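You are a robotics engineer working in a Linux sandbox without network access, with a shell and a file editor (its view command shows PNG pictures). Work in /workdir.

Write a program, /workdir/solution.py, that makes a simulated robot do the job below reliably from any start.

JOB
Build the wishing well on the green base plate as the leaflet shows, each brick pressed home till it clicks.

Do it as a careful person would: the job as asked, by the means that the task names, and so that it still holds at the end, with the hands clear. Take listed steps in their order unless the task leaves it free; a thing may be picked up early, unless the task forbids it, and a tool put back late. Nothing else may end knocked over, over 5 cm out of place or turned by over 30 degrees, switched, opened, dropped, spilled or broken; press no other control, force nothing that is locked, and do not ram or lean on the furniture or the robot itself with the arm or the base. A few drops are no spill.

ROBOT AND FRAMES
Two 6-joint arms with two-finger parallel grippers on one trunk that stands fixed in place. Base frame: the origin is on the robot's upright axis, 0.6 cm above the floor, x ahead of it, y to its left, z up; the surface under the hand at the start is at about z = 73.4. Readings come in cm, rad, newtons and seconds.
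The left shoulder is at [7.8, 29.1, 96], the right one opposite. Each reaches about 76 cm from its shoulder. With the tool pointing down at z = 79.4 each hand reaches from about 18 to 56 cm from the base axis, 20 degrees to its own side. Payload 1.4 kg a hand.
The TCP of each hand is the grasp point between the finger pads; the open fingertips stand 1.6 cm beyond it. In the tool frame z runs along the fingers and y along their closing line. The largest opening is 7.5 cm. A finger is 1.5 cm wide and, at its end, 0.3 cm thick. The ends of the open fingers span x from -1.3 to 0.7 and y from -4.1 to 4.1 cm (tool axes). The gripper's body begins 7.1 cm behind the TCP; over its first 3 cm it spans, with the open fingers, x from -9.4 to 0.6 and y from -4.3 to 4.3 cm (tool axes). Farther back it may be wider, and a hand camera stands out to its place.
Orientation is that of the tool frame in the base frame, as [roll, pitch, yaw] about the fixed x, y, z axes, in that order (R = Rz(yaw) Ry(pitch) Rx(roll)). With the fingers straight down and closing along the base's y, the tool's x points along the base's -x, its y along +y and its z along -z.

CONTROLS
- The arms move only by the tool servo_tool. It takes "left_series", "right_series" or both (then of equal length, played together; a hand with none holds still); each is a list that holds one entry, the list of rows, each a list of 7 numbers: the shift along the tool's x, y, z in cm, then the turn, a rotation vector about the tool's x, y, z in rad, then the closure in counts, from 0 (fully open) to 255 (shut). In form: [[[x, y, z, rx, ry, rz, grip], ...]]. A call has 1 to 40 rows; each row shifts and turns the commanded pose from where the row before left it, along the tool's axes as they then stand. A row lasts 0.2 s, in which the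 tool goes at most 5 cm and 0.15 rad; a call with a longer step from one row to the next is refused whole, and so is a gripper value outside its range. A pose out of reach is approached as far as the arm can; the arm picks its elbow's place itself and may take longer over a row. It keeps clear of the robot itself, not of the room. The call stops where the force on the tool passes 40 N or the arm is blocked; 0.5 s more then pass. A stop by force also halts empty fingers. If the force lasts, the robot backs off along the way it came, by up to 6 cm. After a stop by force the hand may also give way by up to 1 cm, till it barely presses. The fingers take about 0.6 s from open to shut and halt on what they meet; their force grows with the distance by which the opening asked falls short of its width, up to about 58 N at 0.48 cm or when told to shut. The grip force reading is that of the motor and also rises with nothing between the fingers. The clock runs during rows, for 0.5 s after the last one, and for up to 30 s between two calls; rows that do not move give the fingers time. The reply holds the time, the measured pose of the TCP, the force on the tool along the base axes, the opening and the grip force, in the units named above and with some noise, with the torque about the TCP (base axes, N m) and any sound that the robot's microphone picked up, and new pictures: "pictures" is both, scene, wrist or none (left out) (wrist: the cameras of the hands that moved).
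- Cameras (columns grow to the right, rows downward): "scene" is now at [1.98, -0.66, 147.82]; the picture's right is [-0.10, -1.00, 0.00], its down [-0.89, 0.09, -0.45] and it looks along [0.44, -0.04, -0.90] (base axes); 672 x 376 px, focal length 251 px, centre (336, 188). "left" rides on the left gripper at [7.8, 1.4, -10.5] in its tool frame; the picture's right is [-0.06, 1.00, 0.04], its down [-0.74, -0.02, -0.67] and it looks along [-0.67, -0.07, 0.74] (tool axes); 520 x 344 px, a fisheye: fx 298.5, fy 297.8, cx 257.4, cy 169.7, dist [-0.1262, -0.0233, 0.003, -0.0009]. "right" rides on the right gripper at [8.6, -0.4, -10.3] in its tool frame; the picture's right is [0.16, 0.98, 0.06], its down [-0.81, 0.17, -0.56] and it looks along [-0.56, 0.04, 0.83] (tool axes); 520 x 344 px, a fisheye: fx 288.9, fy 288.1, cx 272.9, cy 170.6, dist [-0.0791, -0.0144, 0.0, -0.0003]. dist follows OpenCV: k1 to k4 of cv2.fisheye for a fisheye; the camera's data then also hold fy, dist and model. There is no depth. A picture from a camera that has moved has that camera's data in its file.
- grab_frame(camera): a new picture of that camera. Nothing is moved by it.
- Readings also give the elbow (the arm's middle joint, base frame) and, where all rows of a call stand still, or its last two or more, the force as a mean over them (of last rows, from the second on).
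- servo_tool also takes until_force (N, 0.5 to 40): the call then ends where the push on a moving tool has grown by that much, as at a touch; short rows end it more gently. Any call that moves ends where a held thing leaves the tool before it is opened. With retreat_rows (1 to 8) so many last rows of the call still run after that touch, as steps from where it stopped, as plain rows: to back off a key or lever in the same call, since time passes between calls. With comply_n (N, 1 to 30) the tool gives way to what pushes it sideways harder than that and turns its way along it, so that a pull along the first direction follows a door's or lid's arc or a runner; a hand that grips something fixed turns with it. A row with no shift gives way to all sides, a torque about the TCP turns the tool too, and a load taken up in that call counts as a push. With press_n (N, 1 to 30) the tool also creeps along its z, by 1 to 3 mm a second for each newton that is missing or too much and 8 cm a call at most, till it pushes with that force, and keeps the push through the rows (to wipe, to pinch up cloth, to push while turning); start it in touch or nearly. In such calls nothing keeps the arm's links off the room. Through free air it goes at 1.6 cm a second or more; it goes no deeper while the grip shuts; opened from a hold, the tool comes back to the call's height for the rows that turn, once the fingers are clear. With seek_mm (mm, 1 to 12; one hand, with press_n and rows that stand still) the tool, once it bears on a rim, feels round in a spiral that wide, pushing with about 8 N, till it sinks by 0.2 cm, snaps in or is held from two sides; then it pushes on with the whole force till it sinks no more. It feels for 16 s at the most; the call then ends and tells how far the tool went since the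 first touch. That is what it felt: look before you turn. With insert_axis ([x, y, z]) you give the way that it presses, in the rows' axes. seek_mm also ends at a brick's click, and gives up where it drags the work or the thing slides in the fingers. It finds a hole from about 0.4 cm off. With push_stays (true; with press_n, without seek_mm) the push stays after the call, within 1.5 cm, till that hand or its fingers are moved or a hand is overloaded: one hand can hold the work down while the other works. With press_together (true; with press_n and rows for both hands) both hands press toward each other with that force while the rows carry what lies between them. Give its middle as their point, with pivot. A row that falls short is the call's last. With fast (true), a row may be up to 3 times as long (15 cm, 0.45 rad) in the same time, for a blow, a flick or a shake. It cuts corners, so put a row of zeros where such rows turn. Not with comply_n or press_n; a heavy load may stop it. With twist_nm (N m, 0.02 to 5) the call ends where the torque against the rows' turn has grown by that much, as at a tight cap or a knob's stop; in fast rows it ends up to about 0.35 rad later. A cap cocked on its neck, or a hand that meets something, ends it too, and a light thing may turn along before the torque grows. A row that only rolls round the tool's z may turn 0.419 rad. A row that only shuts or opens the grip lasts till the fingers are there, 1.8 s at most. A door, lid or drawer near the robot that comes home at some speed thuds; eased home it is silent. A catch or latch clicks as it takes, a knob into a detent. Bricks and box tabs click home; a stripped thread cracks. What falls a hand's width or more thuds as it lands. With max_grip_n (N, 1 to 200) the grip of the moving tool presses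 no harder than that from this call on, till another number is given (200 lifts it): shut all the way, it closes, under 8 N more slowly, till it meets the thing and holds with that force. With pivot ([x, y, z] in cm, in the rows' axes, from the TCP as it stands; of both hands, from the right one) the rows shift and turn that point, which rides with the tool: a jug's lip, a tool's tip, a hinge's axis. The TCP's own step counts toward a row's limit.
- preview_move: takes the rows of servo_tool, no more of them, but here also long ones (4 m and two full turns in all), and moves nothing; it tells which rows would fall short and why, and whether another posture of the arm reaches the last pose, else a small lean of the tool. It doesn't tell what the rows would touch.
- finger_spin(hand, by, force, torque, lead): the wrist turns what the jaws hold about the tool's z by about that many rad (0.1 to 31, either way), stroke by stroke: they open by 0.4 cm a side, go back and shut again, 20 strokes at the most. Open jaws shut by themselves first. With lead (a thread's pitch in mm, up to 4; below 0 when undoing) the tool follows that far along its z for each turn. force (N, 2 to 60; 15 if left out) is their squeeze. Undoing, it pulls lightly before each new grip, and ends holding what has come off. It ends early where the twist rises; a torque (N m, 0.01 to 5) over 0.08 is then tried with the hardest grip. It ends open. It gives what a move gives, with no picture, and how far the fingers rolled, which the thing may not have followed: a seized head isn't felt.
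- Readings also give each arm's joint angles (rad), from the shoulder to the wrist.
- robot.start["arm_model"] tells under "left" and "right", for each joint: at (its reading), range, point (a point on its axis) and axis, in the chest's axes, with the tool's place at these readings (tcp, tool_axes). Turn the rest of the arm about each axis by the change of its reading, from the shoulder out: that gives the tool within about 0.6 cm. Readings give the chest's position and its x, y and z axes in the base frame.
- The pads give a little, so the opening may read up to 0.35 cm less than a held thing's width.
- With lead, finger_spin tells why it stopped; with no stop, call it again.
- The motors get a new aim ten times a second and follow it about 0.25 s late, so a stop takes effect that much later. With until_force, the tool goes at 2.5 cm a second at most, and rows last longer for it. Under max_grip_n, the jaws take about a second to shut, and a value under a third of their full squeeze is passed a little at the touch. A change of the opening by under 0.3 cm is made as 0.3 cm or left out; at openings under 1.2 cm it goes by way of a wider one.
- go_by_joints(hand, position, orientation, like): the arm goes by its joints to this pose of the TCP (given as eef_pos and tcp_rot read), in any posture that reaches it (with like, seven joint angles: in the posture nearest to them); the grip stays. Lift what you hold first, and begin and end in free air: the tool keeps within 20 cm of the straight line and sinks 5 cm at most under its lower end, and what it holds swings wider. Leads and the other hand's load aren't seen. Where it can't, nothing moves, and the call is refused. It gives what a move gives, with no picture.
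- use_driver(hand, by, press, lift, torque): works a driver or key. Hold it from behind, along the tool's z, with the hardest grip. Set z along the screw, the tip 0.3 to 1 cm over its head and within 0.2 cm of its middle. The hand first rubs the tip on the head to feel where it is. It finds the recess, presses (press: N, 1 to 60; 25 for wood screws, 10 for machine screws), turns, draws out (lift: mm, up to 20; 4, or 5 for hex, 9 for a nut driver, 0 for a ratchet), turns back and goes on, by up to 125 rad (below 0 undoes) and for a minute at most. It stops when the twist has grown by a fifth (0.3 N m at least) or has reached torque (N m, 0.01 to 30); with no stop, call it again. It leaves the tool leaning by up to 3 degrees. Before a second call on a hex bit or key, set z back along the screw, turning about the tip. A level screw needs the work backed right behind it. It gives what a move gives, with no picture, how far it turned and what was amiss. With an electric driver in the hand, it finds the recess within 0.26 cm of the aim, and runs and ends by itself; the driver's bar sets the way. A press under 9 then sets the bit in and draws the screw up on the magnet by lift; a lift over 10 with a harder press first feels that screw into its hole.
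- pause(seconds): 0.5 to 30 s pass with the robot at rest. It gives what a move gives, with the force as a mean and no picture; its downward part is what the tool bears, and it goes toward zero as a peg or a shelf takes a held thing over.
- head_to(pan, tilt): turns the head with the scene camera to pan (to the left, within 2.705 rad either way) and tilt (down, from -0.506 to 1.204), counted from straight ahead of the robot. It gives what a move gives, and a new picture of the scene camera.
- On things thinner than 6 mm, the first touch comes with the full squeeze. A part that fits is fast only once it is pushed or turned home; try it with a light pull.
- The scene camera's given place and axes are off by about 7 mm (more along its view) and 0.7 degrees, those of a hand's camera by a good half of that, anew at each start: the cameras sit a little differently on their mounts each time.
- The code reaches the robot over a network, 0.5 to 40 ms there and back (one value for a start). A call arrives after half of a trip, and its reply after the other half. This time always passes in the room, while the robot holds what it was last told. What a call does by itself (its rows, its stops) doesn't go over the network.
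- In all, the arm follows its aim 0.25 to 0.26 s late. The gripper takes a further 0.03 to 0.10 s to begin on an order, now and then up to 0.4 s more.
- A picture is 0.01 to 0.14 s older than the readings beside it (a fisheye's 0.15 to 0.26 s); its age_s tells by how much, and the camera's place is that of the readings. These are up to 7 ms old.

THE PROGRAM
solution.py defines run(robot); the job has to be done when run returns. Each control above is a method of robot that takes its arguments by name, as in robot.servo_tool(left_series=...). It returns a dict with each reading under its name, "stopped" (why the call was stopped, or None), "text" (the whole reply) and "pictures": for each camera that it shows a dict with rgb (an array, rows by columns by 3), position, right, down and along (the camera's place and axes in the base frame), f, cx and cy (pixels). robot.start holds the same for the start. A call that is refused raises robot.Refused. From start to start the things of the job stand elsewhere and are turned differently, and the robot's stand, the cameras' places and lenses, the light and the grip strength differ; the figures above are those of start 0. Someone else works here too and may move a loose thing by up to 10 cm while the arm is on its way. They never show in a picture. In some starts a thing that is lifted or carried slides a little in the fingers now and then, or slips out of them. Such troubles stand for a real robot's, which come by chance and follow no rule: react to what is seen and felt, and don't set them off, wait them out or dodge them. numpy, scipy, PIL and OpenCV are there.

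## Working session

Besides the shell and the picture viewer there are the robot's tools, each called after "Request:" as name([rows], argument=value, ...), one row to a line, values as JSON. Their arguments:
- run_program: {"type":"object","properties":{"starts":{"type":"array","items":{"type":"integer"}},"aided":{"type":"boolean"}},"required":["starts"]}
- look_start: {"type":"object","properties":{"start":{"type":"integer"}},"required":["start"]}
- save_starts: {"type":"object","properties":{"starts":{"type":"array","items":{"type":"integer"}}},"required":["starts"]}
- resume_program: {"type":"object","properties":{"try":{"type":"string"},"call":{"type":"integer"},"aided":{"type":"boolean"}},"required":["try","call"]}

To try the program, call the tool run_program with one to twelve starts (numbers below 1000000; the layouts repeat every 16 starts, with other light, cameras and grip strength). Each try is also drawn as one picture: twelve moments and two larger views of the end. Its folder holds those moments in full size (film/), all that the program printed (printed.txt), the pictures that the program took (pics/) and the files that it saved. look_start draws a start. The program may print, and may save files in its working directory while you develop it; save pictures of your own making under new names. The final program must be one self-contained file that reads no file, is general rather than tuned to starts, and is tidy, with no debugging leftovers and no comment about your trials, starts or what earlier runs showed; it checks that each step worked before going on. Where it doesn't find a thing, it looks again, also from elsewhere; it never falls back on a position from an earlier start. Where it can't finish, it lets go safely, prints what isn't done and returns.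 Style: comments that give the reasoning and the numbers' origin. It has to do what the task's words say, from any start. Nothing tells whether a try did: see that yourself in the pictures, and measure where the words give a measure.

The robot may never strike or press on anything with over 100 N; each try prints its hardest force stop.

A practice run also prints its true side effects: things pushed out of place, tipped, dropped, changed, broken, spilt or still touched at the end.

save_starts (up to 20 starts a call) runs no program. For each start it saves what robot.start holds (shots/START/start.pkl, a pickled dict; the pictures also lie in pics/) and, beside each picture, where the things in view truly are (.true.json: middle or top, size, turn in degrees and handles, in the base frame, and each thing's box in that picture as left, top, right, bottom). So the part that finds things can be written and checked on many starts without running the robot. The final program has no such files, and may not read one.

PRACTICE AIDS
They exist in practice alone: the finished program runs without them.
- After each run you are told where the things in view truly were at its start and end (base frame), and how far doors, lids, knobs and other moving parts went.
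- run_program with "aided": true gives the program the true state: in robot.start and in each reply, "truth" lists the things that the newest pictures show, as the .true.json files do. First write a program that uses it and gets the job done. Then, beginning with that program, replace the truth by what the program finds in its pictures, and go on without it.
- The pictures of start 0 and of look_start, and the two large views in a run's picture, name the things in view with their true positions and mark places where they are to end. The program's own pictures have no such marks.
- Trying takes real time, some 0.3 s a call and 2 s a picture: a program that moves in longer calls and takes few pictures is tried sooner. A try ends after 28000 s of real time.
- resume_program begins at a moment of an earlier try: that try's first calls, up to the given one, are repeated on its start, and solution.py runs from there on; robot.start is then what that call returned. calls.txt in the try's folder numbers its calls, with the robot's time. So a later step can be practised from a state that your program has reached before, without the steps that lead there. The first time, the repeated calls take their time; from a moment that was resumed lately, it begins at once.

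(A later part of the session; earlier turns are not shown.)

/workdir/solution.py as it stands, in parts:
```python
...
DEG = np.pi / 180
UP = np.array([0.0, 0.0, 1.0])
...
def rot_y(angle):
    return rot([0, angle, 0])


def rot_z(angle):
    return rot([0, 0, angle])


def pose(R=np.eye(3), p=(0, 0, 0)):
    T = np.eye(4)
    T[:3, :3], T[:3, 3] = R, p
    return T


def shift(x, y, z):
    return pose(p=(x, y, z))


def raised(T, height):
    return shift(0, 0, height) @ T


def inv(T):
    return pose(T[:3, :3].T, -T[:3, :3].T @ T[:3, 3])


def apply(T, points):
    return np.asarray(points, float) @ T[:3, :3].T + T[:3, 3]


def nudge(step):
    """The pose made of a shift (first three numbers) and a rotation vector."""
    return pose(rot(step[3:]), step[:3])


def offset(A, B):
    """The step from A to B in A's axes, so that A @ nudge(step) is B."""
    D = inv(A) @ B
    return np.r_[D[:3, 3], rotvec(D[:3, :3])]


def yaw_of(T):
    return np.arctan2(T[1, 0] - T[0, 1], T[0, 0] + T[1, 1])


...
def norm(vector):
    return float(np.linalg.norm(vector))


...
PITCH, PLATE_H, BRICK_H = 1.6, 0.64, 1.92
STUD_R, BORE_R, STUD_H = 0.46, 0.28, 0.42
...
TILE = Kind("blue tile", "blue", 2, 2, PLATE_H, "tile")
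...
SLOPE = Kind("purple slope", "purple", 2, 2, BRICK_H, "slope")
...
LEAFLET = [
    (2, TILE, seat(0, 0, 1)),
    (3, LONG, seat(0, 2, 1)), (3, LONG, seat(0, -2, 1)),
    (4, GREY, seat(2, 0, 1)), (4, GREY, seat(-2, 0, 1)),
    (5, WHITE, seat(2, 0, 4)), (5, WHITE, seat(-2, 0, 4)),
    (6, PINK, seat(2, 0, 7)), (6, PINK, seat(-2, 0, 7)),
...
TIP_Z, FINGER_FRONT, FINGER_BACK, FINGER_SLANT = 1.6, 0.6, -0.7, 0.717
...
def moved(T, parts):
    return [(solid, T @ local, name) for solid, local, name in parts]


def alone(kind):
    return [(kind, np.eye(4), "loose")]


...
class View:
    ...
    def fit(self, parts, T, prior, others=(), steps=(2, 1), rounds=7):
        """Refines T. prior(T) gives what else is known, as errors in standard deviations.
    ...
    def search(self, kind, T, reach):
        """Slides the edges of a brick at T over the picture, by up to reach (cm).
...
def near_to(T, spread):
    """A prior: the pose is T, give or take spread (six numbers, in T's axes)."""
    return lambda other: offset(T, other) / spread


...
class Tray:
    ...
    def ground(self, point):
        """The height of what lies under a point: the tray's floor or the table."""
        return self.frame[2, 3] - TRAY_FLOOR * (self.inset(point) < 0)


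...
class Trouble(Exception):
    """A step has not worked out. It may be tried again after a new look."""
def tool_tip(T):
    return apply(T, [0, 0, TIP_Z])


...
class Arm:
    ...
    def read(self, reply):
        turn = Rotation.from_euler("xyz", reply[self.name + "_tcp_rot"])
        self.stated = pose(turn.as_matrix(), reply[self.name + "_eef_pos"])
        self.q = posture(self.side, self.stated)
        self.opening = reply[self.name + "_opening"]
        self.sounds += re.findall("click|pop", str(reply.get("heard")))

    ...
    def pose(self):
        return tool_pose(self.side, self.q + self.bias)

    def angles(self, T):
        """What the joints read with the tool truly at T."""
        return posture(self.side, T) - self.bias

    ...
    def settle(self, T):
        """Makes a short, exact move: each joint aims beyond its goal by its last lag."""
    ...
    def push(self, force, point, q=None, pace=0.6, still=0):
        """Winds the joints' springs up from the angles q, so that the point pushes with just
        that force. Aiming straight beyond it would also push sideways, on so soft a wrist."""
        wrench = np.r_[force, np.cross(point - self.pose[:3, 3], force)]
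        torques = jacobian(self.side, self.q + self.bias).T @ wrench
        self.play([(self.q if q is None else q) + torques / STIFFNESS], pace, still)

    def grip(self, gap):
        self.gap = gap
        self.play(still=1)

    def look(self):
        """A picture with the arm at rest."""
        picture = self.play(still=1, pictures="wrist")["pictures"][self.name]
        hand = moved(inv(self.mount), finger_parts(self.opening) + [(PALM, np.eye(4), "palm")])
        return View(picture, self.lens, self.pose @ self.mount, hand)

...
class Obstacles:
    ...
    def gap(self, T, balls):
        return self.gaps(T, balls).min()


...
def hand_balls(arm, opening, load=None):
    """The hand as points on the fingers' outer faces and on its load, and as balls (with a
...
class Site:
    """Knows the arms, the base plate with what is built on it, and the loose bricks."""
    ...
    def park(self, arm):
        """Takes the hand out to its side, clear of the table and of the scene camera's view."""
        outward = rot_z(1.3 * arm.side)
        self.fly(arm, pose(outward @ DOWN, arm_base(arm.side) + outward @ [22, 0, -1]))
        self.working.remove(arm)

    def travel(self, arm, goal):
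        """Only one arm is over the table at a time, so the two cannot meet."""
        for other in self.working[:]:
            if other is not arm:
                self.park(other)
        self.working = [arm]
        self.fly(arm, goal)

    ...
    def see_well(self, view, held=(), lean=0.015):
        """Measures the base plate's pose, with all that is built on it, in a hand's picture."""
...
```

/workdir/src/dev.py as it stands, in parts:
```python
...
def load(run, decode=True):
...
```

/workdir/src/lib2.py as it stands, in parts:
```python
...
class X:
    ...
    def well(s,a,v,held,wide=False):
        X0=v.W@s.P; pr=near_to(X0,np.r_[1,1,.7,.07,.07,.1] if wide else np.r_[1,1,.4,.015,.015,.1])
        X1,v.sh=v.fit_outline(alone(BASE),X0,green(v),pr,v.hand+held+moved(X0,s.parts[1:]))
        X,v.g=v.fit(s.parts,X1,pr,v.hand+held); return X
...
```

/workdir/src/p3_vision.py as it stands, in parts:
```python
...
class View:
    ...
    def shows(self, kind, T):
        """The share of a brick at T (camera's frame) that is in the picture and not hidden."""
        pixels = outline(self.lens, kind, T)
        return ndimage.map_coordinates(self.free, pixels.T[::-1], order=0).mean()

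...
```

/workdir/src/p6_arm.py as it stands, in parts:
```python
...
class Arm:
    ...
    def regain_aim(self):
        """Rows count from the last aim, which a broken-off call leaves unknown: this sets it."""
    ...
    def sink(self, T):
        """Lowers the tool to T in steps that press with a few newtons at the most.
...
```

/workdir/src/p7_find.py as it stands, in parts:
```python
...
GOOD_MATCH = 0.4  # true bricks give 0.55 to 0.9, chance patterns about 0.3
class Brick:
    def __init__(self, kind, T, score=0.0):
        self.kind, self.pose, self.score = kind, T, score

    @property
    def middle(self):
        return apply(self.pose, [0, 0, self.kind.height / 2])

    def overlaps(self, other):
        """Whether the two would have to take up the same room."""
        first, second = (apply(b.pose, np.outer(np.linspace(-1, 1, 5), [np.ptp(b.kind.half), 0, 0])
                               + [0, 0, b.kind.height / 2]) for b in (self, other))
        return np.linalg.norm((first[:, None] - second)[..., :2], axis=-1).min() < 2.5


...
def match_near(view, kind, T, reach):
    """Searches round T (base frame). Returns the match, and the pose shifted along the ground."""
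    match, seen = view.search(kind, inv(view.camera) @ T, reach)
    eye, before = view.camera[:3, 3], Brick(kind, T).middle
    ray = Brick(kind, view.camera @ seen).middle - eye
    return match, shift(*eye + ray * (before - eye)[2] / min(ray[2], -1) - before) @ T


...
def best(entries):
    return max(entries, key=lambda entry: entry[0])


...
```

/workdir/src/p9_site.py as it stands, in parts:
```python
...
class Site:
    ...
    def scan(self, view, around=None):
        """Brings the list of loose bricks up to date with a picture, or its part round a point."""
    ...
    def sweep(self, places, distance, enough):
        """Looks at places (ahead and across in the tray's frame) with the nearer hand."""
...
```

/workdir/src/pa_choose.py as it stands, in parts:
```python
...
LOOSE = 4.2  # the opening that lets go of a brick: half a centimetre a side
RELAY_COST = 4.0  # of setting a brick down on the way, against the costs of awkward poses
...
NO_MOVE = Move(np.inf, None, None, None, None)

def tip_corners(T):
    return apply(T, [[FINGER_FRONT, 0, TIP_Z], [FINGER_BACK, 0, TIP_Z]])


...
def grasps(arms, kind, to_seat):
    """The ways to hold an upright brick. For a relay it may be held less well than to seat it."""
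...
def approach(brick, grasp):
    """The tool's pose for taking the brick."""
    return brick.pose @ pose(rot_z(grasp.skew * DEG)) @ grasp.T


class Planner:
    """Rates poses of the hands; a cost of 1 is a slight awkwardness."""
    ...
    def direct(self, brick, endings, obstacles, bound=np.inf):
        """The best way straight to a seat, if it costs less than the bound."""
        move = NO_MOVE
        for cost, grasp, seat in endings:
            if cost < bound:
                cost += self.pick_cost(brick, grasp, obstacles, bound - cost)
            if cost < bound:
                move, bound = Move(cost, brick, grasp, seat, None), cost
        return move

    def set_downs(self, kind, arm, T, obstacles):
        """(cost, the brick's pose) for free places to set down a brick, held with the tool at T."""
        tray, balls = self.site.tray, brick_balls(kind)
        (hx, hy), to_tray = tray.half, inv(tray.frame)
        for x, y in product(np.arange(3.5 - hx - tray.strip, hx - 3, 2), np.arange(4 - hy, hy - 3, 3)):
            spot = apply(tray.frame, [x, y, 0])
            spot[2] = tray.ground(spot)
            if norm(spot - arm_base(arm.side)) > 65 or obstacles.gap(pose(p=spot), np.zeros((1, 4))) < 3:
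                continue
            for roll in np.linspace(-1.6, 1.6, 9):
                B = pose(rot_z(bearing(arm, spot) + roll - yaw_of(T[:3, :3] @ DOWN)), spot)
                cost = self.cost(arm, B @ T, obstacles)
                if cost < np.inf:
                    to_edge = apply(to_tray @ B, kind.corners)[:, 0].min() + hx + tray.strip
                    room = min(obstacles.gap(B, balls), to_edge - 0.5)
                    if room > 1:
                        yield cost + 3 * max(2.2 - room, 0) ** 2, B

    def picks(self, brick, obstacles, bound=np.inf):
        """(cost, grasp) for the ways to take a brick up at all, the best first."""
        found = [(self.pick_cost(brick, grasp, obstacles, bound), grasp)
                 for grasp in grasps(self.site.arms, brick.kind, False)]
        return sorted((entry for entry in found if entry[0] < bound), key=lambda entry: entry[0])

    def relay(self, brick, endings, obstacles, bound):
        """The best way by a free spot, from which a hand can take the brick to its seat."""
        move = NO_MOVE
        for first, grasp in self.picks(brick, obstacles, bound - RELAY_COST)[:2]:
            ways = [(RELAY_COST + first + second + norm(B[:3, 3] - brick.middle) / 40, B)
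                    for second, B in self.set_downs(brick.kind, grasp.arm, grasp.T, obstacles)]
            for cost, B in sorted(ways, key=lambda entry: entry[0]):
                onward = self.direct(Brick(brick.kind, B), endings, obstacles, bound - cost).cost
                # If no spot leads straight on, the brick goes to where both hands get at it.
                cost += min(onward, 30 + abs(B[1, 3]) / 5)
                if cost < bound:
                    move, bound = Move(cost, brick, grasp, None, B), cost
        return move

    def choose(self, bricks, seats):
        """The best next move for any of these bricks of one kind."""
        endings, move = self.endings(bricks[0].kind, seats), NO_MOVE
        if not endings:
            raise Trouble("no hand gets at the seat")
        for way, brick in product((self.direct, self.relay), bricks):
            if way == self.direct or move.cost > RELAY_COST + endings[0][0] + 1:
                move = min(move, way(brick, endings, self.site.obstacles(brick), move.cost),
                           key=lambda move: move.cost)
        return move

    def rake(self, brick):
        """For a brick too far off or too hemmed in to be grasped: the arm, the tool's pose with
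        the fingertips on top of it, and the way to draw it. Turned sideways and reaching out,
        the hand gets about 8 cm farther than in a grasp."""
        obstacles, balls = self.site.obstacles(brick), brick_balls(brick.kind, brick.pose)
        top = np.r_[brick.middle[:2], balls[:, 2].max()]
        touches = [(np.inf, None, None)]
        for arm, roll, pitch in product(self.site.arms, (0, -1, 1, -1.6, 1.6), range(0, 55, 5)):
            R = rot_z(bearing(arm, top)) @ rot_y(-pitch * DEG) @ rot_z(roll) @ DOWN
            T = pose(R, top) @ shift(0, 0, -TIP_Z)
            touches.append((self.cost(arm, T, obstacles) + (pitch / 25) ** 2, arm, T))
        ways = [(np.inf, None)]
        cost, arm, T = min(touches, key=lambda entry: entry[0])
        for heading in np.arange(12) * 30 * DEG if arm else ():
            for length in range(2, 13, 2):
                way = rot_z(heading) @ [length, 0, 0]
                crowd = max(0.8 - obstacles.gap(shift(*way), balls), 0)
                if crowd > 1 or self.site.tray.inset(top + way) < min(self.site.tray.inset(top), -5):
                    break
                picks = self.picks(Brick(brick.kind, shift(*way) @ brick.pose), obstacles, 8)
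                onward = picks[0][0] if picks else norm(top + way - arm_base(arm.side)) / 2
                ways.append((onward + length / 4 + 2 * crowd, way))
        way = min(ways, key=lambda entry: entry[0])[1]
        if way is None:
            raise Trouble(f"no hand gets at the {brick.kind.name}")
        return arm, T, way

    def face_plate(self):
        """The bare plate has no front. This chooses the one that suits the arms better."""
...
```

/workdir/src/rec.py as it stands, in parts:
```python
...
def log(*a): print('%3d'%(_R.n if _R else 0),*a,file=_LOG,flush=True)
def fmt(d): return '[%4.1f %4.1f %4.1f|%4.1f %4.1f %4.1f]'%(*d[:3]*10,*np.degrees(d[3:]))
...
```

```bash
cd /workdir && cat > src/pb_build.py <<'E'
# --------------------------------------------------------------------------------------
# Building
# --------------------------------------------------------------------------------------

BEARING_DOWN = 3.0  # N; enough to find the studs, and little enough to slide on them
PRESSES = (9, 16, 23, 30, 36)  # N; calls stop at 40


def levelled(T):
    return pose(rot_z(yaw_of(T)), T[:3, 3])


class Builder:
    def __init__(self, robot):
        self.robot, self.site = robot, Site(robot)
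        self.planner = Planner(self.site)
        self.to_do = list(LEAFLET)

    # ---- Finding and taking a brick ----

    def find(self, kind):
        """The loose bricks of a kind. If none is known, it looks again, and from elsewhere."""
        site = self.site

        def known():
            return [brick for brick in site.stock if brick.kind is kind]

        hx, hy = site.tray.half
        for distance, count in ((28, 5), (22, 7)):
            places = sorted(product((-hx - 4, -4, hx - 6), np.linspace(-hy - 4, hy + 6, count)),
                            key=lambda p: norm(apply(site.tray.frame, [*p, 0]) - self.last_seen))
            site.sweep(places, distance, known)
        if not known():
            raise Trouble(f"no {kind.name} is to be seen")
        return known()

    def look_at(self, arm, brick, T):
        """Hovers over the pose T and looks whether the brick is still there, and what is by it."""
        self.last_seen = brick.middle
        self.site.travel(arm, raised(T, 5.5))
        found = self.site.scan(arm.look(), brick.middle)
        log("  hover", [(b.kind.name, round(b.match, 2), (b.middle - brick.middle).round(1)) for b in found])
        same = [b for b in found if b.kind is brick.kind and norm(b.middle - brick.middle) < 3]
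        if not same:
            if brick in self.site.stock:
                self.site.stock.remove(brick)
            raise Trouble(f"the {brick.kind.name} is not where it was")
        return same[0]

    def refine(self, arm, brick, height_spread):
        """Measures a loose brick's pose again from close by."""
        view = arm.look()
        T = inv(view.camera) @ match_near(view, brick.kind, brick.pose, 1.2)[1]
        T, _ = view.fit(alone(brick.kind), T, near_to(T, [1, 1, height_spread, 0.01, 0.01, 0.1]),
                        view.hand)
        match = view.search(brick.kind, T, 0)[0]
        log("  refine", fmt(offset(brick.pose, view.camera @ T)), "%.2f" % match)
        if match < 0.75 * GOOD_MATCH * view.shows(brick.kind, T):
            raise Trouble(f"the {brick.kind.name} has moved")
        brick.pose = view.camera @ T

    def pick(self, move, seats):
        """Takes the brick up. Returns the move as it is after a close look at the brick."""
        arm, site = move.grasp.arm, self.site
        arm.gap = 6.0
        brick = self.look_at(arm, move.brick, approach(move.brick, move.grasp))
        move = self.planner.choose([brick], seats, arm)
        if move.brick is None:
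            raise Trouble(f"the {brick.kind.name} needs another plan")
        grasp, kind, obstacles = move.grasp, brick.kind, site.obstacles(brick)
        log("  grasp", arm.name, grasp.tilt, grasp.skew, "cost %.1f" % move.cost, "seat" if move.spot is None else move.spot[:3, 3])
        self.planner.failures.append(approach(brick, grasp))
        # The room beside the brick is shared evenly between it and its neighbours.
        room = obstacles.gap(approach(brick, grasp), hand_balls(arm, 2 * PITCH))
        arm.gap = 2 * PITCH + np.clip(room, 0.7, 1.8) + abs(grasp.skew) / 30
        hold = tip_corners(brick.pose @ grasp.T)[:, 2].min() - brick.bottom
        site.travel(arm, raised(approach(brick, grasp), brick.top - brick.bottom - hold + 1))
        self.refine(arm, brick, 0.3)

        # Pictures leave the height a few millimetres open, so the fingertips feel for the ground.
        on_ground = raised(approach(brick, grasp), -hold)
        arm.settle(raised(on_ground, brick.top - brick.bottom + 0.3))
        if not arm.sink(raised(on_ground, -1.6)):
            raise Trouble("the fingers found no ground")
        arm.settle(arm.pose, free=False)
        above = tip_corners(arm.pose)[:, 2].min() - brick.bottom
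        log("  ground %.2f room %.2f" % (above, room))
        if above > 0.6:
            raise Trouble("the fingers came down on something")
        brick.pose = raised(brick.pose, above)
        self.refine(arm, brick, 0.02)
        for _ in range(3):
            arm.settle(approach(brick, grasp))
            miss = (arm.pose - approach(brick, grasp))[:3, 3]
            if norm(miss[:2]) < 0.2 and abs(miss[2]) < 0.07:
                break
        # Closing centres the brick between the fingers and squares it to them.
        slack = offset(arm.pose, approach(brick, grasp)) * [1, 0, 1, 0, 1, 0]
        arm.grip(0)
        log("  shut", fmt(slack), arm.opening)
        if not 2.8 < arm.opening < 3.3 + abs(grasp.skew) / 15:
            raise Trouble(f"the fingers did not get hold of the {kind.name}")
        site.stock.remove(brick)
        arm.load = Brick(kind, nudge(slack) @ inv(grasp.T))
        arm.move(raised(arm.pose, 3))
        self.see_load(arm, arm.look())
        self.planner.failures.pop()
        return move

    def see_load(self, arm, view, others=()):
        """Measures how the brick sits in the fingers; it may have slid or tipped."""
        kind, before = arm.load.kind, arm.load.pose
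        pads, to_camera = shift(0, 0, TIP_Z - 0.5), inv(arm.mount)
        tries = []
        for angle in np.array([0, -7, 7, -15, 15, -25, 25]) * DEG:
            match, T = view.search(kind, to_camera @ pads @ pose(rot_y(angle)) @ inv(pads) @ before, 0.9)
            tries.append((match - 0.3 * abs(angle), T))
        match, T = best(tries)
        slid = norm(offset(to_camera @ before, T)) > 0.18
        if not slid or match < view.search(kind, to_camera @ before, 0)[0] + 0.03:
            slid, T = False, to_camera @ before

        def prior(T):
            step = offset(pads, arm.mount @ T @ inv(before) @ pads)
            return step / [0.3, 0.1, 0.25 if slid else 0.01, 0.02, 0.15 if slid else 0.01, 0.05]

        T, _ = view.fit(alone(kind), T, prior, view.hand + list(others))
        arm.load.pose = arm.mount @ T
        self.note = "%s m%.2f%s" % (fmt(offset(pads, arm.load.pose @ inv(before) @ pads)), view.search(kind, T, 0)[0], " SLID" * slid)
        if not others: log("  load", self.note)

    def let_go(self, arm):
        arm.load = None
        arm.grip(max(LOOSE, arm.opening + 1))
        arm.move(raised(arm.pose, 4.5), pace=1.5)

    def set_down(self, arm, spot):
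        """Sets the brick down loose, at about that pose."""
        load, self.last_seen = arm.load, spot[:3, 3]
        T = spot @ inv(load.pose)
        self.site.travel(arm, raised(T, 2))
        arm.sink(raised(T, -2))
        arm.settle(arm.pose, free=False)
        self.site.stock.append(Brick(load.kind, levelled(arm.pose @ load.pose)))
        log("  set down", fmt(offset(spot, arm.pose @ load.pose)))
        self.let_go(arm)

    def rake(self, brick):
        """Draws a brick along the ground, with the shut fingertips on its top."""
        arm, T, way = self.planner.rake(brick)
        arm.gap = 6.0
        seen = self.look_at(arm, brick, raised(T, -1))
        T = shift(*seen.middle - brick.middle) @ T
        arm.gap = 0
        arm.move(raised(T, 1.5))
        arm.sink(raised(T, -1.6))
        start = arm.pose
        for share in np.linspace(0, 1, int(norm(way) / 2) + 1):
            arm.push(-2.5 * UP, tool_tip(arm.pose), arm.angles(shift(*way * share) @ start))
        seen.pose = shift(*(arm.pose - start)[:2, 3], 0) @ seen.pose
        log("  raked", way, (start - T)[:3, 3], (arm.pose - start)[:3, 3])
        arm.move(raised(arm.pose, 3))

    # ---- Seating it ----

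    def measure(self, arm, seat, levels=()):
        """The step from the seat to the held brick, both seen in one picture.

        A picture tells a direction far better than a distance. So a brick that rests on one
        of the levels is put there along the line of sight."""
        site, view = self.site, arm.look()
        site.plate = site.see_well(view, moved(inv(arm.mount) @ arm.load.pose, alone(arm.load.kind)))
        self.see_load(arm, view, moved(inv(view.camera) @ site.plate, site.well))
        goal = site.plate @ seat
        miss = offset(goal, arm.pose @ arm.load.pose)
        raw = miss[2]
        sight = miss[:3] - (inv(goal) @ view.camera)[:3, 3]
        for level in levels:
            if abs(miss[2] - level) < 0.4:
                miss[:3] += sight * (level - miss[2]) / sight[2]
                arm.load.pose = inv(arm.pose) @ goal @ nudge(miss)
        log("   miss", fmt(miss), "raw %.1f" % (raw * 10), "hand", self.note)
        return miss

    def slide(self, arm, seat, miss):
        """Slides the brick toward its seat, and a little past it, while it bears on the studs.

        Friction makes the joints miss by a millimetre, and the studs allow half of that. But
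        once they have caught the brick, the loose base plate just goes along with it."""
        goal, start = self.site.plate @ seat, arm.pose
        way = -goal[:3, :2] @ miss[:2] / (norm(miss[:2]) + 1e-6)
        q = arm.angles(goal @ shift(0, 0, miss[2]) @ inv(arm.load.pose))
        for sideways in (0.4, 0.8, 1.2, 1.7, 2.3, 3.0):
            arm.push(sideways * way - BEARING_DOWN * UP, (start @ arm.load.pose)[:3, 3], q, pace=0.3)
            gone = ((arm.pose - start) @ arm.load.pose)[:3, 3]
            if gone @ way > norm(miss[:2]) + 0.15 or gone[2] < -0.25:
                break
        log("   slide", sideways, (goal[:3, :3].T @ gone * 10).round(1))

    def press(self, arm, point):
        """Presses down harder and harder till it clicks. Returns whether it did."""
        start, heard = arm.pose, len(arm.sounds)
        for force in PRESSES:
            arm.push(-force * UP, point, pace=0.9, still=1)
            if "click" in arm.sounds[heard:]:
                break
        clicked = "click" in arm.sounds[heard:]
        log("   press", force, arm.sounds[heard:], ((arm.pose - start)[:3, 3] * 10).round(1))
        arm.push(-0.3 * force * UP, point, pace=1.5)
        arm.push(-UP, point)
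        return clicked

    def seat_brick(self, arm, seat):
        """Brings the held brick onto its studs, presses it home and lets go."""
        site, kind = self.site, arm.load.kind
        # Bricks that the seat touches at its sides: it is approached from away from them, and
        # between two of them their tops are a first level on which the brick may catch.
        beside = [((inv(seat) @ T)[:3, 3], other.height) for other, T, _ in site.well
                  if abs((T - seat)[2, 3]) < 0.1 and norm((T - seat)[:2, 3]) < 2.9 * PITCH]
        aside = -0.25 * np.sign(np.round(sum((place for place, _ in beside), np.zeros(3))))
        shoulder = max((height for _, height in beside), default=0)
        levels = [STUD_H - 0.03] + [shoulder] * (shoulder > 1)
        if len(beside) > 1:
            aside[:] = 0

        def tool_at(height):
            return site.plate @ seat @ shift(*aside[:2], height) @ inv(arm.load.pose)

        site.travel(arm, tool_at(shoulder + 2.2))
        miss = self.measure(arm, seat)
        if norm(miss[:2]) > 1.5:
            site.travel(arm, tool_at(shoulder + 2.2))
            self.measure(arm, seat)
        for _ in range(3):
            arm.settle(tool_at(shoulder + 0.85))
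            miss = self.measure(arm, seat)
            if norm(miss[:2] - aside[:2]) < 0.35 and norm(miss[3:]) < 2 * DEG:
                break
        arm.sounds.clear()
        slid = pressed = 0
        for _ in range(14):
            if min(abs(miss[2] - level) for level in levels) > 0.01:
                arm.sink(tool_at(STUD_H - 0.15))
            point = (arm.pose @ arm.load.pose)[:3, 3]
            arm.push(-BEARING_DOWN * UP, point)
            miss = self.measure(arm, seat, levels)
            off = norm(miss[:2]) + abs(miss[5]) * kind.half[0] / 3
            if off > 0.55 or norm(miss[3:5]) > 6 * DEG:
                arm.move(raised(arm.pose, 1), tool_at(max(miss[2], shoulder) + 0.8))
                miss = self.measure(arm, seat)
            elif "click" in arm.sounds or (miss[2] < STUD_H and off < (0.13 if slid else 0.07)
                                           and slid >= pressed):
                pressed = slid + 1
                tips = tip_corners(inv(site.plate @ seat) @ arm.pose)[:, 2].min()
                if self.press(arm, point) or "click" in arm.sounds or kind is TILE:
                    self.let_go(arm)
                    return
            elif min(abs(miss[2] - level) for level in levels) < 0.01:
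                slid += 1
                self.slide(arm, seat, miss)
        raise Trouble(f"the {kind.name} did not find its studs")

    def height_over_seat(self, arm, kind, seat):
        """How far the brick, seen from above, is from being home. None if it is not there."""
        site, view = self.site, arm.look()
        site.plate = site.see_well(view, moved(inv(view.camera) @ site.plate @ seat, alone(kind)))
        plate = inv(view.camera) @ site.plate
        others = view.hand + moved(plate, site.well)
        match, T = view.search(kind, plate @ seat @ shift(0, 0, 0.15), 0.5)
        T, _ = view.fit(alone(kind), T, near_to(plate @ seat, [0.2, 0.2, 0.2, 0.03, 0.03, 0.05]), others)
        miss = offset(plate @ seat, T)
        sight = miss[:3] - inv(plate @ seat)[:3, 3]
        miss[:3] -= sight * (miss[:2] @ sight[:2]) / (sight[:2] @ sight[:2])
        log("   check", fmt(miss), "m%.2f" % match, arm.sounds)
        return miss[2] if match > 0.25 and norm(miss[:2]) < 0.15 and -0.3 < miss[2] < 0.65 else None

    def press_on_top(self, arm, kind, seat):
        """Presses a brick that sits on its studs with the shut fingertips."""
        top = apply(self.site.plate @ seat, [-0.7 * (kind is SLOPE), 0, kind.top])
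        T = shift(*top - tool_tip(arm.pose)) @ arm.pose
        arm.grip(0)
        arm.move(raised(T, 1.2))
        arm.sink(raised(T, -0.8))
        self.press(arm, tool_tip(arm.pose))
        arm.move(raised(arm.pose, 3.5))
        arm.grip(6.0)

    def make_sure(self, arm, kind, seat):
        """The brick has to look home, and a click has to be the last that was heard of it."""
        for again in (False, True, True):
            height = self.height_over_seat(arm, kind, seat)
            if height is None:
                raise Trouble(f"the {kind.name} is not on its seat")
            if arm.sounds[-1:] == ["click"] and (again or (height < 0.25 and "pop" not in arm.sounds)):
                return
            self.press_on_top(arm, kind, seat)
        if arm.sounds[-1:] != ["click"]:
            raise Trouble(f"the {kind.name} did not click home")

    # ---- The whole job ----

    def advance(self):
        """Makes one move toward the next brick of the leaflet."""
        step, kind, _ = self.to_do[0]
        seats = [seat for s, k, seat in self.to_do if (s, k) == (step, kind)]
        bricks = self.find(kind)
        move = self.planner.choose(bricks, seats)
        log("STEP", step, kind.name, "t=%.0f" % self.robot.last["time_s"], "cost %.1f" % move.cost, move.brick and move.brick.middle)
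        if move.brick is None:
            self.rake(min(bricks, key=lambda brick: brick.middle[0]))
            return
        arm = move.grasp.arm
        move = self.pick(move, seats)
        if move.seat is None:
            self.set_down(arm, move.spot)
            return
        self.seat_brick(arm, move.seat)
        self.make_sure(arm, kind, move.seat)
        self.site.well.append((kind, move.seat, len(self.site.well)))
        self.to_do = [entry for entry in self.to_do if norm((entry[2] - move.seat)[:3, 3]) > 0.1]

    def recover(self):
        """Empties the hands, gently, and lifts them clear."""
        site = self.site
        for arm in site.working:
            arm.regain_aim()
            if arm.load and arm.opening < 1.5:
                arm.load, self.last_seen = None, tool_tip(arm.pose)
            if arm.load:
                arm.move(raised(arm.pose, 3))
                ways = self.planner.set_downs(arm.load.kind, arm, inv(arm.load.pose), site.obstacles())
                self.set_down(arm, min(ways, key=lambda entry: entry[0])[1])
            elif site.tray:
                self.let_go(arm)

    def persist(self, action, done, tries):
        """Repeats an action till its purpose is served, putting things right after a mishap."""
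        reason = "it took too many moves"
        for _ in range(tries):
            try:
                action()
                if done():
                    return
            except (Trouble, self.robot.Refused) as trouble:
                reason = str(trouble)
                log("TROUBLE", reason)
                with suppress(Trouble, self.robot.Refused):
                    self.recover()
        raise Trouble(reason)

    def take_stock(self):
        site = self.site
        hx, side = site.tray.half[0], site.working[0].side
        self.planner.face_plate()
        self.last_seen = site.plate[:3, 3]
        site.sweep([(x, y * side) for y in (28, 0, -28) for x in (1 - hx, hx - 9)[::1 if y else -1]],
                   29, lambda: False)
        log("stock", sorted(b.kind.name for b in site.stock))

    def build(self):
        try:
            self.persist(self.site.get_bearings, lambda: True, 4)
            self.persist(self.take_stock, lambda: True, 3)
            while self.to_do:
                left = len(self.to_do)
                self.persist(self.advance, lambda: len(self.to_do) < left, 6)
            print("The wishing well is built.")
        except Trouble as trouble:
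            print(f"Stopped, since {trouble}. Not built in:",
                  ", ".join(f"{kind.name} (step {step})" for step, kind, _ in self.to_do))
        for arm in self.site.working[:]:
            with suppress(Trouble):
                self.persist(lambda: self.site.park(arm), lambda: True, 3)


def run(robot):
    Builder(robot).build()
E
python - <<'E'
p='/workdir/src/p7_find.py'; s=open(p).read()
s=s.replace('''    def overlaps''','''    @property
    def bottom(self):
        return apply(self.pose, self.kind.corners)[:, 2].min()

    @property
    def top(self):
        return apply(self.pose, self.kind.corners)[:, 2].max()

    def overlaps''')
open(p,'w').write(s)
p='/workdir/src/pa_choose.py'; s=open(p).read()
s=s.replace('''    def choose(self, bricks, seats):
        """The best next move for any of these bricks of one kind."""
        endings, move = self.endings(bricks[0].kind, seats), NO_MOVE
        if not endings:
            raise Trouble("no hand gets at the seat")
        for way, brick in product((self.direct, self.relay), bricks):
            if way == self.direct or move.cost > RELAY_COST + endings[0][0] + 1:
                move = min(move, way(brick, endings, self.site.obstacles(brick), move.cost),
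                           key=lambda move: move.cost)
        return move
''','''    def choose(self, bricks, seats, arm=None):
        """The best next move for any of these bricks of one kind (and for this arm)."""
        endings = self.endings(bricks[0].kind, seats)
        if not endings:
            raise Trouble("no hand gets at the seat")
        arms = (arm,) if arm else self.site.arms
        own = [ending for ending in endings if ending[1].arm in arms]
        move = cheapest(self.direct(brick, own, self.site.obstacles(brick)) for brick in bricks)
        for brick in bricks:
            if move.cost > RELAY_COST + endings[0][0] + 1:
                move = cheapest([move, self.relay(arms, brick, endings, move.cost)])
        return move
''')
s=s.replace('''    def relay(self, brick, endings, obstacles, bound):''','''    def relay(self, arms, brick, endings, bound):''').replace('''        move = NO_MOVE
        for first, grasp in self.picks(brick,''','''        move, obstacles = NO_MOVE, self.site.obstacles(brick)
        for first, grasp in self.picks(arms, brick,''').replace("def picks(self, brick,","def picks(self, arms, brick,").replace("grasps(self.site.arms, brick.kind, False)","grasps(arms, brick.kind, False)").replace("self.picks(Brick(brick.kind, shift(*way) @ brick.pose), obstacles, 8)","self.picks((arm,), Brick(brick.kind, shift(*way) @ brick.pose), obstacles, 8)")
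s=s.replace("min(touches, key=lambda entry: entry[0])","cheapest(touches)").replace("min(ways, key=lambda entry: entry[0])","cheapest(ways)")
s=s.replace('''def tip_corners''','''def cheapest(entries):
    return min(entries, key=lambda entry: entry[0])


def tip_corners''')
open(p,'w').write(s)
E
cat > mk.sh <<'E'
cd /workdir; cat src/p[1-9a-z]_*.py src/rec.py > solution.py; python -c "
import ast;ast.parse(open('solution.py').read())"; python -m pyflakes solution.py 2>/dev/null | head
E
sh mk.sh
```

```text
(no output)
```

Request:
run_program(starts=[11,0], aided=true)

```text
start 11: the program ran to its end; ended at 698 s after 211 calls; force stops 0; side effects: none; picture: runs/014_start11/film.png
truly, at the start (base frame, cm): green base plate middle [42.2, 2.6, 74.1], turned 17.0 degrees; blue two-by-two building tile middle [50.0, -7.1, 73.9], turned 139.0 degrees; grey two-by-six brick middle [50.7, -26.6, 74.8], turned 173.0 degrees; grey two-by-six brick middle [39.1, 36.0, 74.8], turned -178.0 degrees; grey two-by-two brick middle [56.5, 5.5, 74.8], turned 10.0 degrees; grey two-by-two brick middle [53.6, 30.4, 74.8], turned 113.0 degrees; white round brick middle [25.7, 44.5, 74.3], turned -92.0 degrees; white round brick middle [40.9, 28.4, 74.8], turned 44.0 degrees; pink round brick middle [34.2, 25.7, 74.8], turned -111.0 degrees; pink round brick middle [38.3, -31.0, 74.8], turned 147.0 degrees; brown two-by-six building plate middle [40.5, -13.2, 74.1], turned -145.0 degrees; purple two-by-two brick middle [42.6, 46.5, 74.3], turned 156.0 degrees; purple two-by-two sloped brick middle [29.4, -16.5, 74.3], turned -85.0 degrees; purple two-by-two sloped brick middle [27.7, 20.4, 74.3], turned -86.0 degrees; purple two-by-two sloped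 brick middle [51.2, -13.1, 74.8], turned -36.0 degrees; purple two-by-two sloped brick middle [26.6, 31.6, 74.3], turned 165.0 degrees
truly, at the end (base frame, cm): green base plate middle [45.2, -22.7, 75.7], turned -6.0 degrees; blue two-by-two building tile middle [45.1, -22.7, 76.2], turned 84.0 degrees; grey two-by-six brick middle [52.3, -26.7, 74.8], turned 176.0 degrees; grey two-by-six brick middle [39.1, 36.0, 74.8], turned -178.0 degrees; grey two-by-two brick middle [56.5, 5.5, 74.8], turned 10.0 degrees; grey two-by-two brick middle [53.6, 30.4, 74.8], turned 113.0 degrees; white round brick middle [25.7, 44.5, 74.3], turned -92.0 degrees; white round brick middle [40.9, 28.4, 74.8], turned 44.0 degrees; pink round brick middle [34.2, 25.7, 74.8], turned -111.0 degrees; pink round brick middle [38.3, -31.1, 74.8], turned 147.0 degrees; brown two-by-six building plate middle [40.5, -13.2, 74.1], turned -145.0 degrees; purple two-by-two brick middle [42.6, 46.5, 74.3], turned 156.0 degrees; purple two-by-two sloped brick middle [29.4, -16.5, 74.3], turned -85.0 degrees; purple two-by-two sloped brick middle [27.7, 20.4, 74.3], turned -86.0 degrees; purple two-by-two sloped brick middle [49.8, -20.1, 74.8], turned -33.0 degrees; purple two-by-two sloped brick middle [26.6, 31.6, 74.3], turned 165.0 degrees
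Stopped, since the fingers came down on something. Not built in: blue tile (step 2), grey 2x6 brick (step 3), grey 2x6 brick (step 3), grey 2x2 brick (step 4), grey 2x2 brick (step 4), white round brick (step 5), white round brick (step 5), pink round brick (step 6), pink round brick (step 6), brown 2x6 plate (step 7), purple 2x2 brick (step 8), purple slope (step 8), purple slope (step 8), purple slope (step 9), purple slope (step 9), yellow round brick (step 10)

start 0: the program ran to its end; ended at 284 s after 133 calls; force stops 0; side effects: none; picture: runs/014_start0/film.png
truly, at the start (base frame, cm): green base plate middle [39.9, -12.0, 74.4], turned 104.0 degrees; blue two-by-two building tile middle [46.9, -25.9, 74.2], turned 93.0 degrees; grey two-by-six brick middle [39.0, -46.3, 75.1], turned 16.0 degrees; grey two-by-six brick middle [39.0, 10.8, 75.1], turned -143.0 degrees; grey two-by-two brick middle [52.5, -23.0, 75.1], turned 155.0 degrees; grey two-by-two brick middle [42.6, 7.0, 75.1], turned 121.0 degrees; white round brick middle [49.4, -3.3, 75.1], turned -71.0 degrees; white round brick middle [23.6, 13.5, 74.6], turned 141.0 degrees; pink round brick middle [53.5, -30.9, 75.1], turned 161.0 degrees; pink round brick middle [31.0, 20.2, 75.1], turned 69.0 degrees; brown two-by-six building plate middle [34.7, -25.7, 74.4], turned 142.0 degrees; purple two-by-two brick middle [49.1, 11.2, 75.1], turned -43.0 degrees; purple two-by-two sloped brick middle [35.6, 0.2, 75.1], turned 19.0 degrees; purple two-by-two sloped brick middle [50.8, 17.6, 75.1], turned -24.0 degrees; purple two-by-two sloped brick middle [24.1, 26.2, 74.6], turned 130.0 degrees; purple two-by-two sloped brick middle [43.8, 31.9, 74.6], turned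 -135.0 degrees
truly, at the end (base frame, cm): green base plate middle [51.0, -19.6, 75.8], turned 66.0 degrees; blue two-by-two building tile middle [50.9, -19.6, 76.2], turned 66.0 degrees; grey two-by-six brick middle [39.0, -46.3, 75.1], turned 16.0 degrees; grey two-by-six brick middle [39.0, 10.8, 75.1], turned -143.0 degrees; grey two-by-two brick middle [53.5, -27.1, 75.1], turned 149.0 degrees; grey two-by-two brick middle [42.6, 7.0, 75.1], turned 121.0 degrees; white round brick middle [49.4, -3.3, 75.1], turned -71.0 degrees; white round brick middle [23.6, 13.5, 74.6], turned 141.0 degrees; pink round brick middle [53.5, -30.9, 75.1], turned 161.0 degrees; pink round brick middle [31.0, 20.2, 75.1], turned 69.0 degrees; brown two-by-six building plate middle [34.7, -25.7, 74.4], turned 142.0 degrees; purple two-by-two brick middle [49.1, 11.2, 75.1], turned -43.0 degrees; purple two-by-two sloped brick middle [35.5, 0.2, 75.1], turned 19.0 degrees; purple two-by-two sloped brick middle [50.8, 17.6, 75.1], turned -24.0 degrees; purple two-by-two sloped brick middle [24.1, 26.2, 74.6], turned 130.0 degrees; purple two-by-two sloped brick middle [43.8, 31.9, 74.6], turned -135.0 degrees
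Stopped, since the fingers did not get hold of the blue tile. Not built in: blue tile (step 2), grey 2x6 brick (step 3), grey 2x6 brick (step 3), grey 2x2 brick (step 4), grey 2x2 brick (step 4), white round brick (step 5), white round brick (step 5), pink round brick (step 6), pink round brick (step 6), brown 2x6 plate (step 7), purple 2x2 brick (step 8), purple slope (step 8), purple slope (step 8), purple slope (step 9), purple slope (step 9), yellow round brick (step 10)
```

```bash
cd /workdir; ls; wc -l src/*.py; cat runs/014_start11/exp.txt | head -120
```

```text
mk.sh
pics
runs
shots
solution.py
src
start0
tmp
    79 src/dev.py
    70 src/lib0.py
    40 src/lib1.py
    91 src/lib2.py
    90 src/p1_geometry.py
   166 src/p2_shapes.py
   342 src/p3_vision.py
    58 src/p4_kinematics.py
    88 src/p5_survey.py
   158 src/p6_arm.py
   138 src/p7_find.py
    64 src/p8_plan.py
   188 src/p9_site.py
   194 src/pa_choose.py
   377 src/pb_build.py
    37 src/rec.py
  2180 total
  5  mount right [ 0.9  0.3  9.1| 0.1  0.3  0.4] 118.01873448191127
  7  mount right [ 0.0  0.7  9.8| 0.4  0.7  0.2] 140.0185894290343
  7    well share 0.61
  9  mount right [ 1.3  0.2  8.5| 0.0  0.2  0.6] 93.13928555575285
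 11  mount right [ 0.6  0.3  8.7| 0.0  0.5  0.4] 130.74105925126509
 15  mount left [-2.6  1.3 -5.8|-0.0  0.2  0.3] 122.63383703663516
 17  mount left [-1.9  1.1 -6.9|-0.3 -0.0  0.5] 122.2857843868068
 19  mount left [-3.4  1.1 -3.7| 0.1  0.5  0.0] 95.63332135560081
 21  mount left [-2.7  1.5 -5.4| 0.1  0.3  0.5] 102.82159176185483
 21 bearings [41.55  2.69 73.23  0.3 ] [ 1.7 -0.5  1.9  0.6 -2.8  1.1 -0.2 -0.3  1.3  0.9  0.1  0.8] cost 64.67740904466127 worst 32.00923245911428
 21 [[ -1.1  -0.3   0.4   0.9  -0.2   0.6  -0.1  -0.3]
 [  0.9  11.9  -0.9  -2.1  -0.3   0.5  -0.7   0.2]
 [ -0.4  -3.2   0.8   1.2  -0.7   0.1  -0.2   0.8]
 [  0.  -32.    0.4   0.   -0.   -0.5   0.2   0.5]
 [  1.   -6.4  -0.2   0.9   0.1   0.9  -0.4  -1.2]
 [  1.9  -3.9  -0.4   0.3  -0.2   0.4   0.3  -0.4]]
 21 TROUBLE the pictures of the base plate disagree
 28  mount right [ 1.0  0.1  9.1| 0.0  0.3  0.5] 121.32961183849133
 30  mount right [ 0.3  0.3  9.3| 0.1  0.6  0.4] 143.44802910833076
 32  mount right [ 1.3  0.2  8.5| 0.0  0.2  0.6] 89.45777516491009
 34  mount right [ 0.7  0.2  8.6|-0.0  0.4  0.4] 146.54982836453422
 38  mount left [-2.7  1.2 -5.9|-0.1  0.3  0.3] 130.36690279332603
 40  mount left [-2.5  1.1 -7.4|-0.4  0.2  0.4] 135.26236561055086
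 42  mount left [-2.8  0.8 -3.5| 0.1  0.3  0.1] 95.2885923549107
 44  mount left [-2.9  1.4 -5.4| 0.1  0.4  0.3] 97.12284056866756
 44 bearings [41.49  2.69 73.24  0.31] [ 1.6 -0.6  2.1  0.5 -2.7  1.4 -0.2 -0.3  1.6  0.5 -0.   0.5] cost 12.904192498905871 worst 1.778811235455382
 44 [[ 0.2 -0.5  0.3  0.  -0.1  0.9 -0.1 -0.7]
 [ 0.8  1.6 -0.8 -1.1 -0.   0.6 -0.8 -0.1]
 [-0.8  0.6  0.4 -0.1 -0.7  0.1 -0.5  1. ]
 [ 0.6 -0.6  0.2 -0.2 -0.5 -0.2  0.2  0.5]
 [ 0.5 -0.1 -0.1  0.5  0.6  0.6 -0.5 -1.5]
 [ 0.6  1.  -1.6 -0.7 -1.   1.   0.8 -0.5]]
 44 facing [12. 13.]
 46  sweep [-12.  28.] 6
 48  sweep [ 4. 28.] 10
 50  sweep [4. 0.] 15
 52  sweep [-12.   0.] 17
 55  sweep [-12. -28.] 18
 57  sweep [  4. -28.] 18
 57 stock ['blue tile', 'brown 2x6 plate', 'grey 2x2 brick', 'grey 2x2 brick', 'grey 2x2 brick', 'grey 2x2 brick', 'grey 2x6 brick', 'grey 2x6 brick', 'pink round brick', 'pink round brick', 'purple 2x2 brick', 'purple slope', 'purple slope', 'purple slope', 'purple slope', 'white round brick', 'white round brick', 'yellow round brick']
 57 STEP 2 blue tile t=188 cost 6.0 [49.15 -7.23 72.84]
 59   hover [('blue tile', 0.94, array([0.2, 0.3, 0.5]))]
 59   grasp right 5 0 cost 6.1 seat
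 61   refine [-0.0  1.2  0.9| 0.0  0.7  0.2] 0.91
 65   ground 0.35 room 2.78
 66   refine [-1.8 -0.3 -1.1|-0.4 -0.1 -0.3] 0.82
 70   shut [-0.1 -0.0 -2.3| 0.0  0.1  0.0] 3.08
 72   load [-0.4 -0.1  0.2| 0.5  1.0 -0.0] m0.51
 74    miss [-2.4 -2.0 16.9|-0.3 -0.3 -0.3] raw 16.9 hand [ 0.2 -0.0  0.0| 0.2 -1.0  0.4] m0.48
 76    miss [-1.5 -1.1  8.9|-0.4 -0.1 -0.2] raw 8.9 hand [ 0.0 -0.0  0.0| 0.1 -0.2  0.1] m0.47
 79    miss [-0.5 -0.2  3.9| 0.1 -0.3 -0.2] raw 4.8 hand [-0.0  0.0  0.0|-0.5 -0.2 -0.2] m0.45
 84       !  heard: click
 84    press 36 ['click'] [ -5.3  -3.1 -16.1]
 85       !  heard: pop
 89    well share 0.70
 89    check [ 0.2  2.5  2.0|-0.6  2.6 -0.8] m0.15 ['click', 'pop']
 89 TROUBLE the blue tile is not on its seat
 93  sweep [  7. -20.] 16
 96  sweep [7. 1.] 17
 99  sweep [ -4. -20.] 17
102  sweep [-4.  1.] 17
105  sweep [-17. -20.] 16
108  sweep [-17.   1.] 16
111  sweep [  7. -42.] 16
113  sweep [ -4. -42.] 16
116  sweep [ 7. 22.] 16
118  sweep [-4. 22.] 16
121  sweep [-17. -42.] 16
124  sweep [-17.  22.] 17
126  sweep [ 7. 44.] 17
128  sweep [-4. 44.] 17
130  sweep [-17.  44.] 17
133  sweep [  7. -13.] 16
135  sweep [ -4. -13.] 17
138  sweep [7. 1.] 17
140  sweep [-4.  1.] 17
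143  sweep [  7. -28.] 17
145  sweep [ -4. -28.] 15
147  sweep [-17. -13.] 18
150  sweep [-17.   1.] 18
152  sweep [ 7. 15.] 18
154  sweep [-4. 15.] 18
157  sweep [-17. -28.] 18
159  sweep [  7. -42.] 19
159 STEP 2 blue tile t=608 cost 6.0 [ 43.1  -20.98  74.54]
161   hover [('blue tile', 0.9, array([-0. , -1.3,  1.8])), ('brown 2x6 plate', 0.55, array([-3.6,  7.6, -1.2]))]
161   grasp right 5 0 cost 6.0 seat
163   refine [ 1.0 -1.8 -1.5| 0.6  0.1 -0.2] 0.84
166   ground 0.60 room 2.27
166 TROUBLE the fingers came down on something
168 STEP 2 blue tile t=626 cost 6.3 [ 43.18 -22.46  76.18]
170   hover [('blue tile', 0.78, array([-0.1, -0.2,  0. ])), ('grey 2x2 brick', 0.44, array([-1.7, -3.3, -1.7]))]
170   grasp right 5 0 cost 6.3 seat
172   refine [-0.5  0.1 -0.2|-0.3 -1.7 -0.2] 0.78
176   ground 0.83 room 1.02
176 TROUBLE the fingers came down on something
178 STEP 2 blue tile t=640 cost 6.5 [ 42.99 -22.62  76.17]
180   hover [('blue tile', 0.92, array([ 1. , -0.3, -0.2])), ('grey 2x2 brick', 0.6, array([10.8, -4.6, -2.1]))]
180   grasp right 0 0 cost 6.6 seat
182   refine [ 1.5  0.9  2.3|-1.7  0.4 -0.0] 0.85
185   ground 0.81 room 6.53
185 TROUBLE the fingers came down on something
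187 STEP 2 blue tile t=658 cost 9.0 [ 43.89 -22.73  76.19]
189   hover [('blue tile', 0.91, array([0.1, 0. , 0.1]))]
189   grasp right 5 0 cost 9.0 seat
191   refine [ 1.0  0.3 -1.2| 0.1  0.3 -0.3] 0.80
195   ground 0.46 room 7.17
196   refine [-4.5 -0.4  0.2|-0.2 -1.2 -0.6] 0.80
198   shut [ 0.5 -0.0 -0.4| 0.0 -0.0 -0.0] 0.0
198 TROUBLE the fingers did not get hold of the blue tile
200 STEP 2 blue tile t=675 cost 9.3 [ 43.64 -22.7   76.66]
202   hover [('brown 2x6 plate', 0.46, array([-4.2,  9.5, -3.4])), ('blue tile', 0.6, array([ 0.7,  1.3, -2.2]))]
202   grasp right 5 0 cost 9.3 seat
204   refine [-3.1 -9.1 14.3|-0.2 -1.7 -1.1] 0.75
207   ground 0.83 room 6.07
207 TROUBLE the fingers came down on something
211 END sim 698 s cpu 200 s real 1180 s
```

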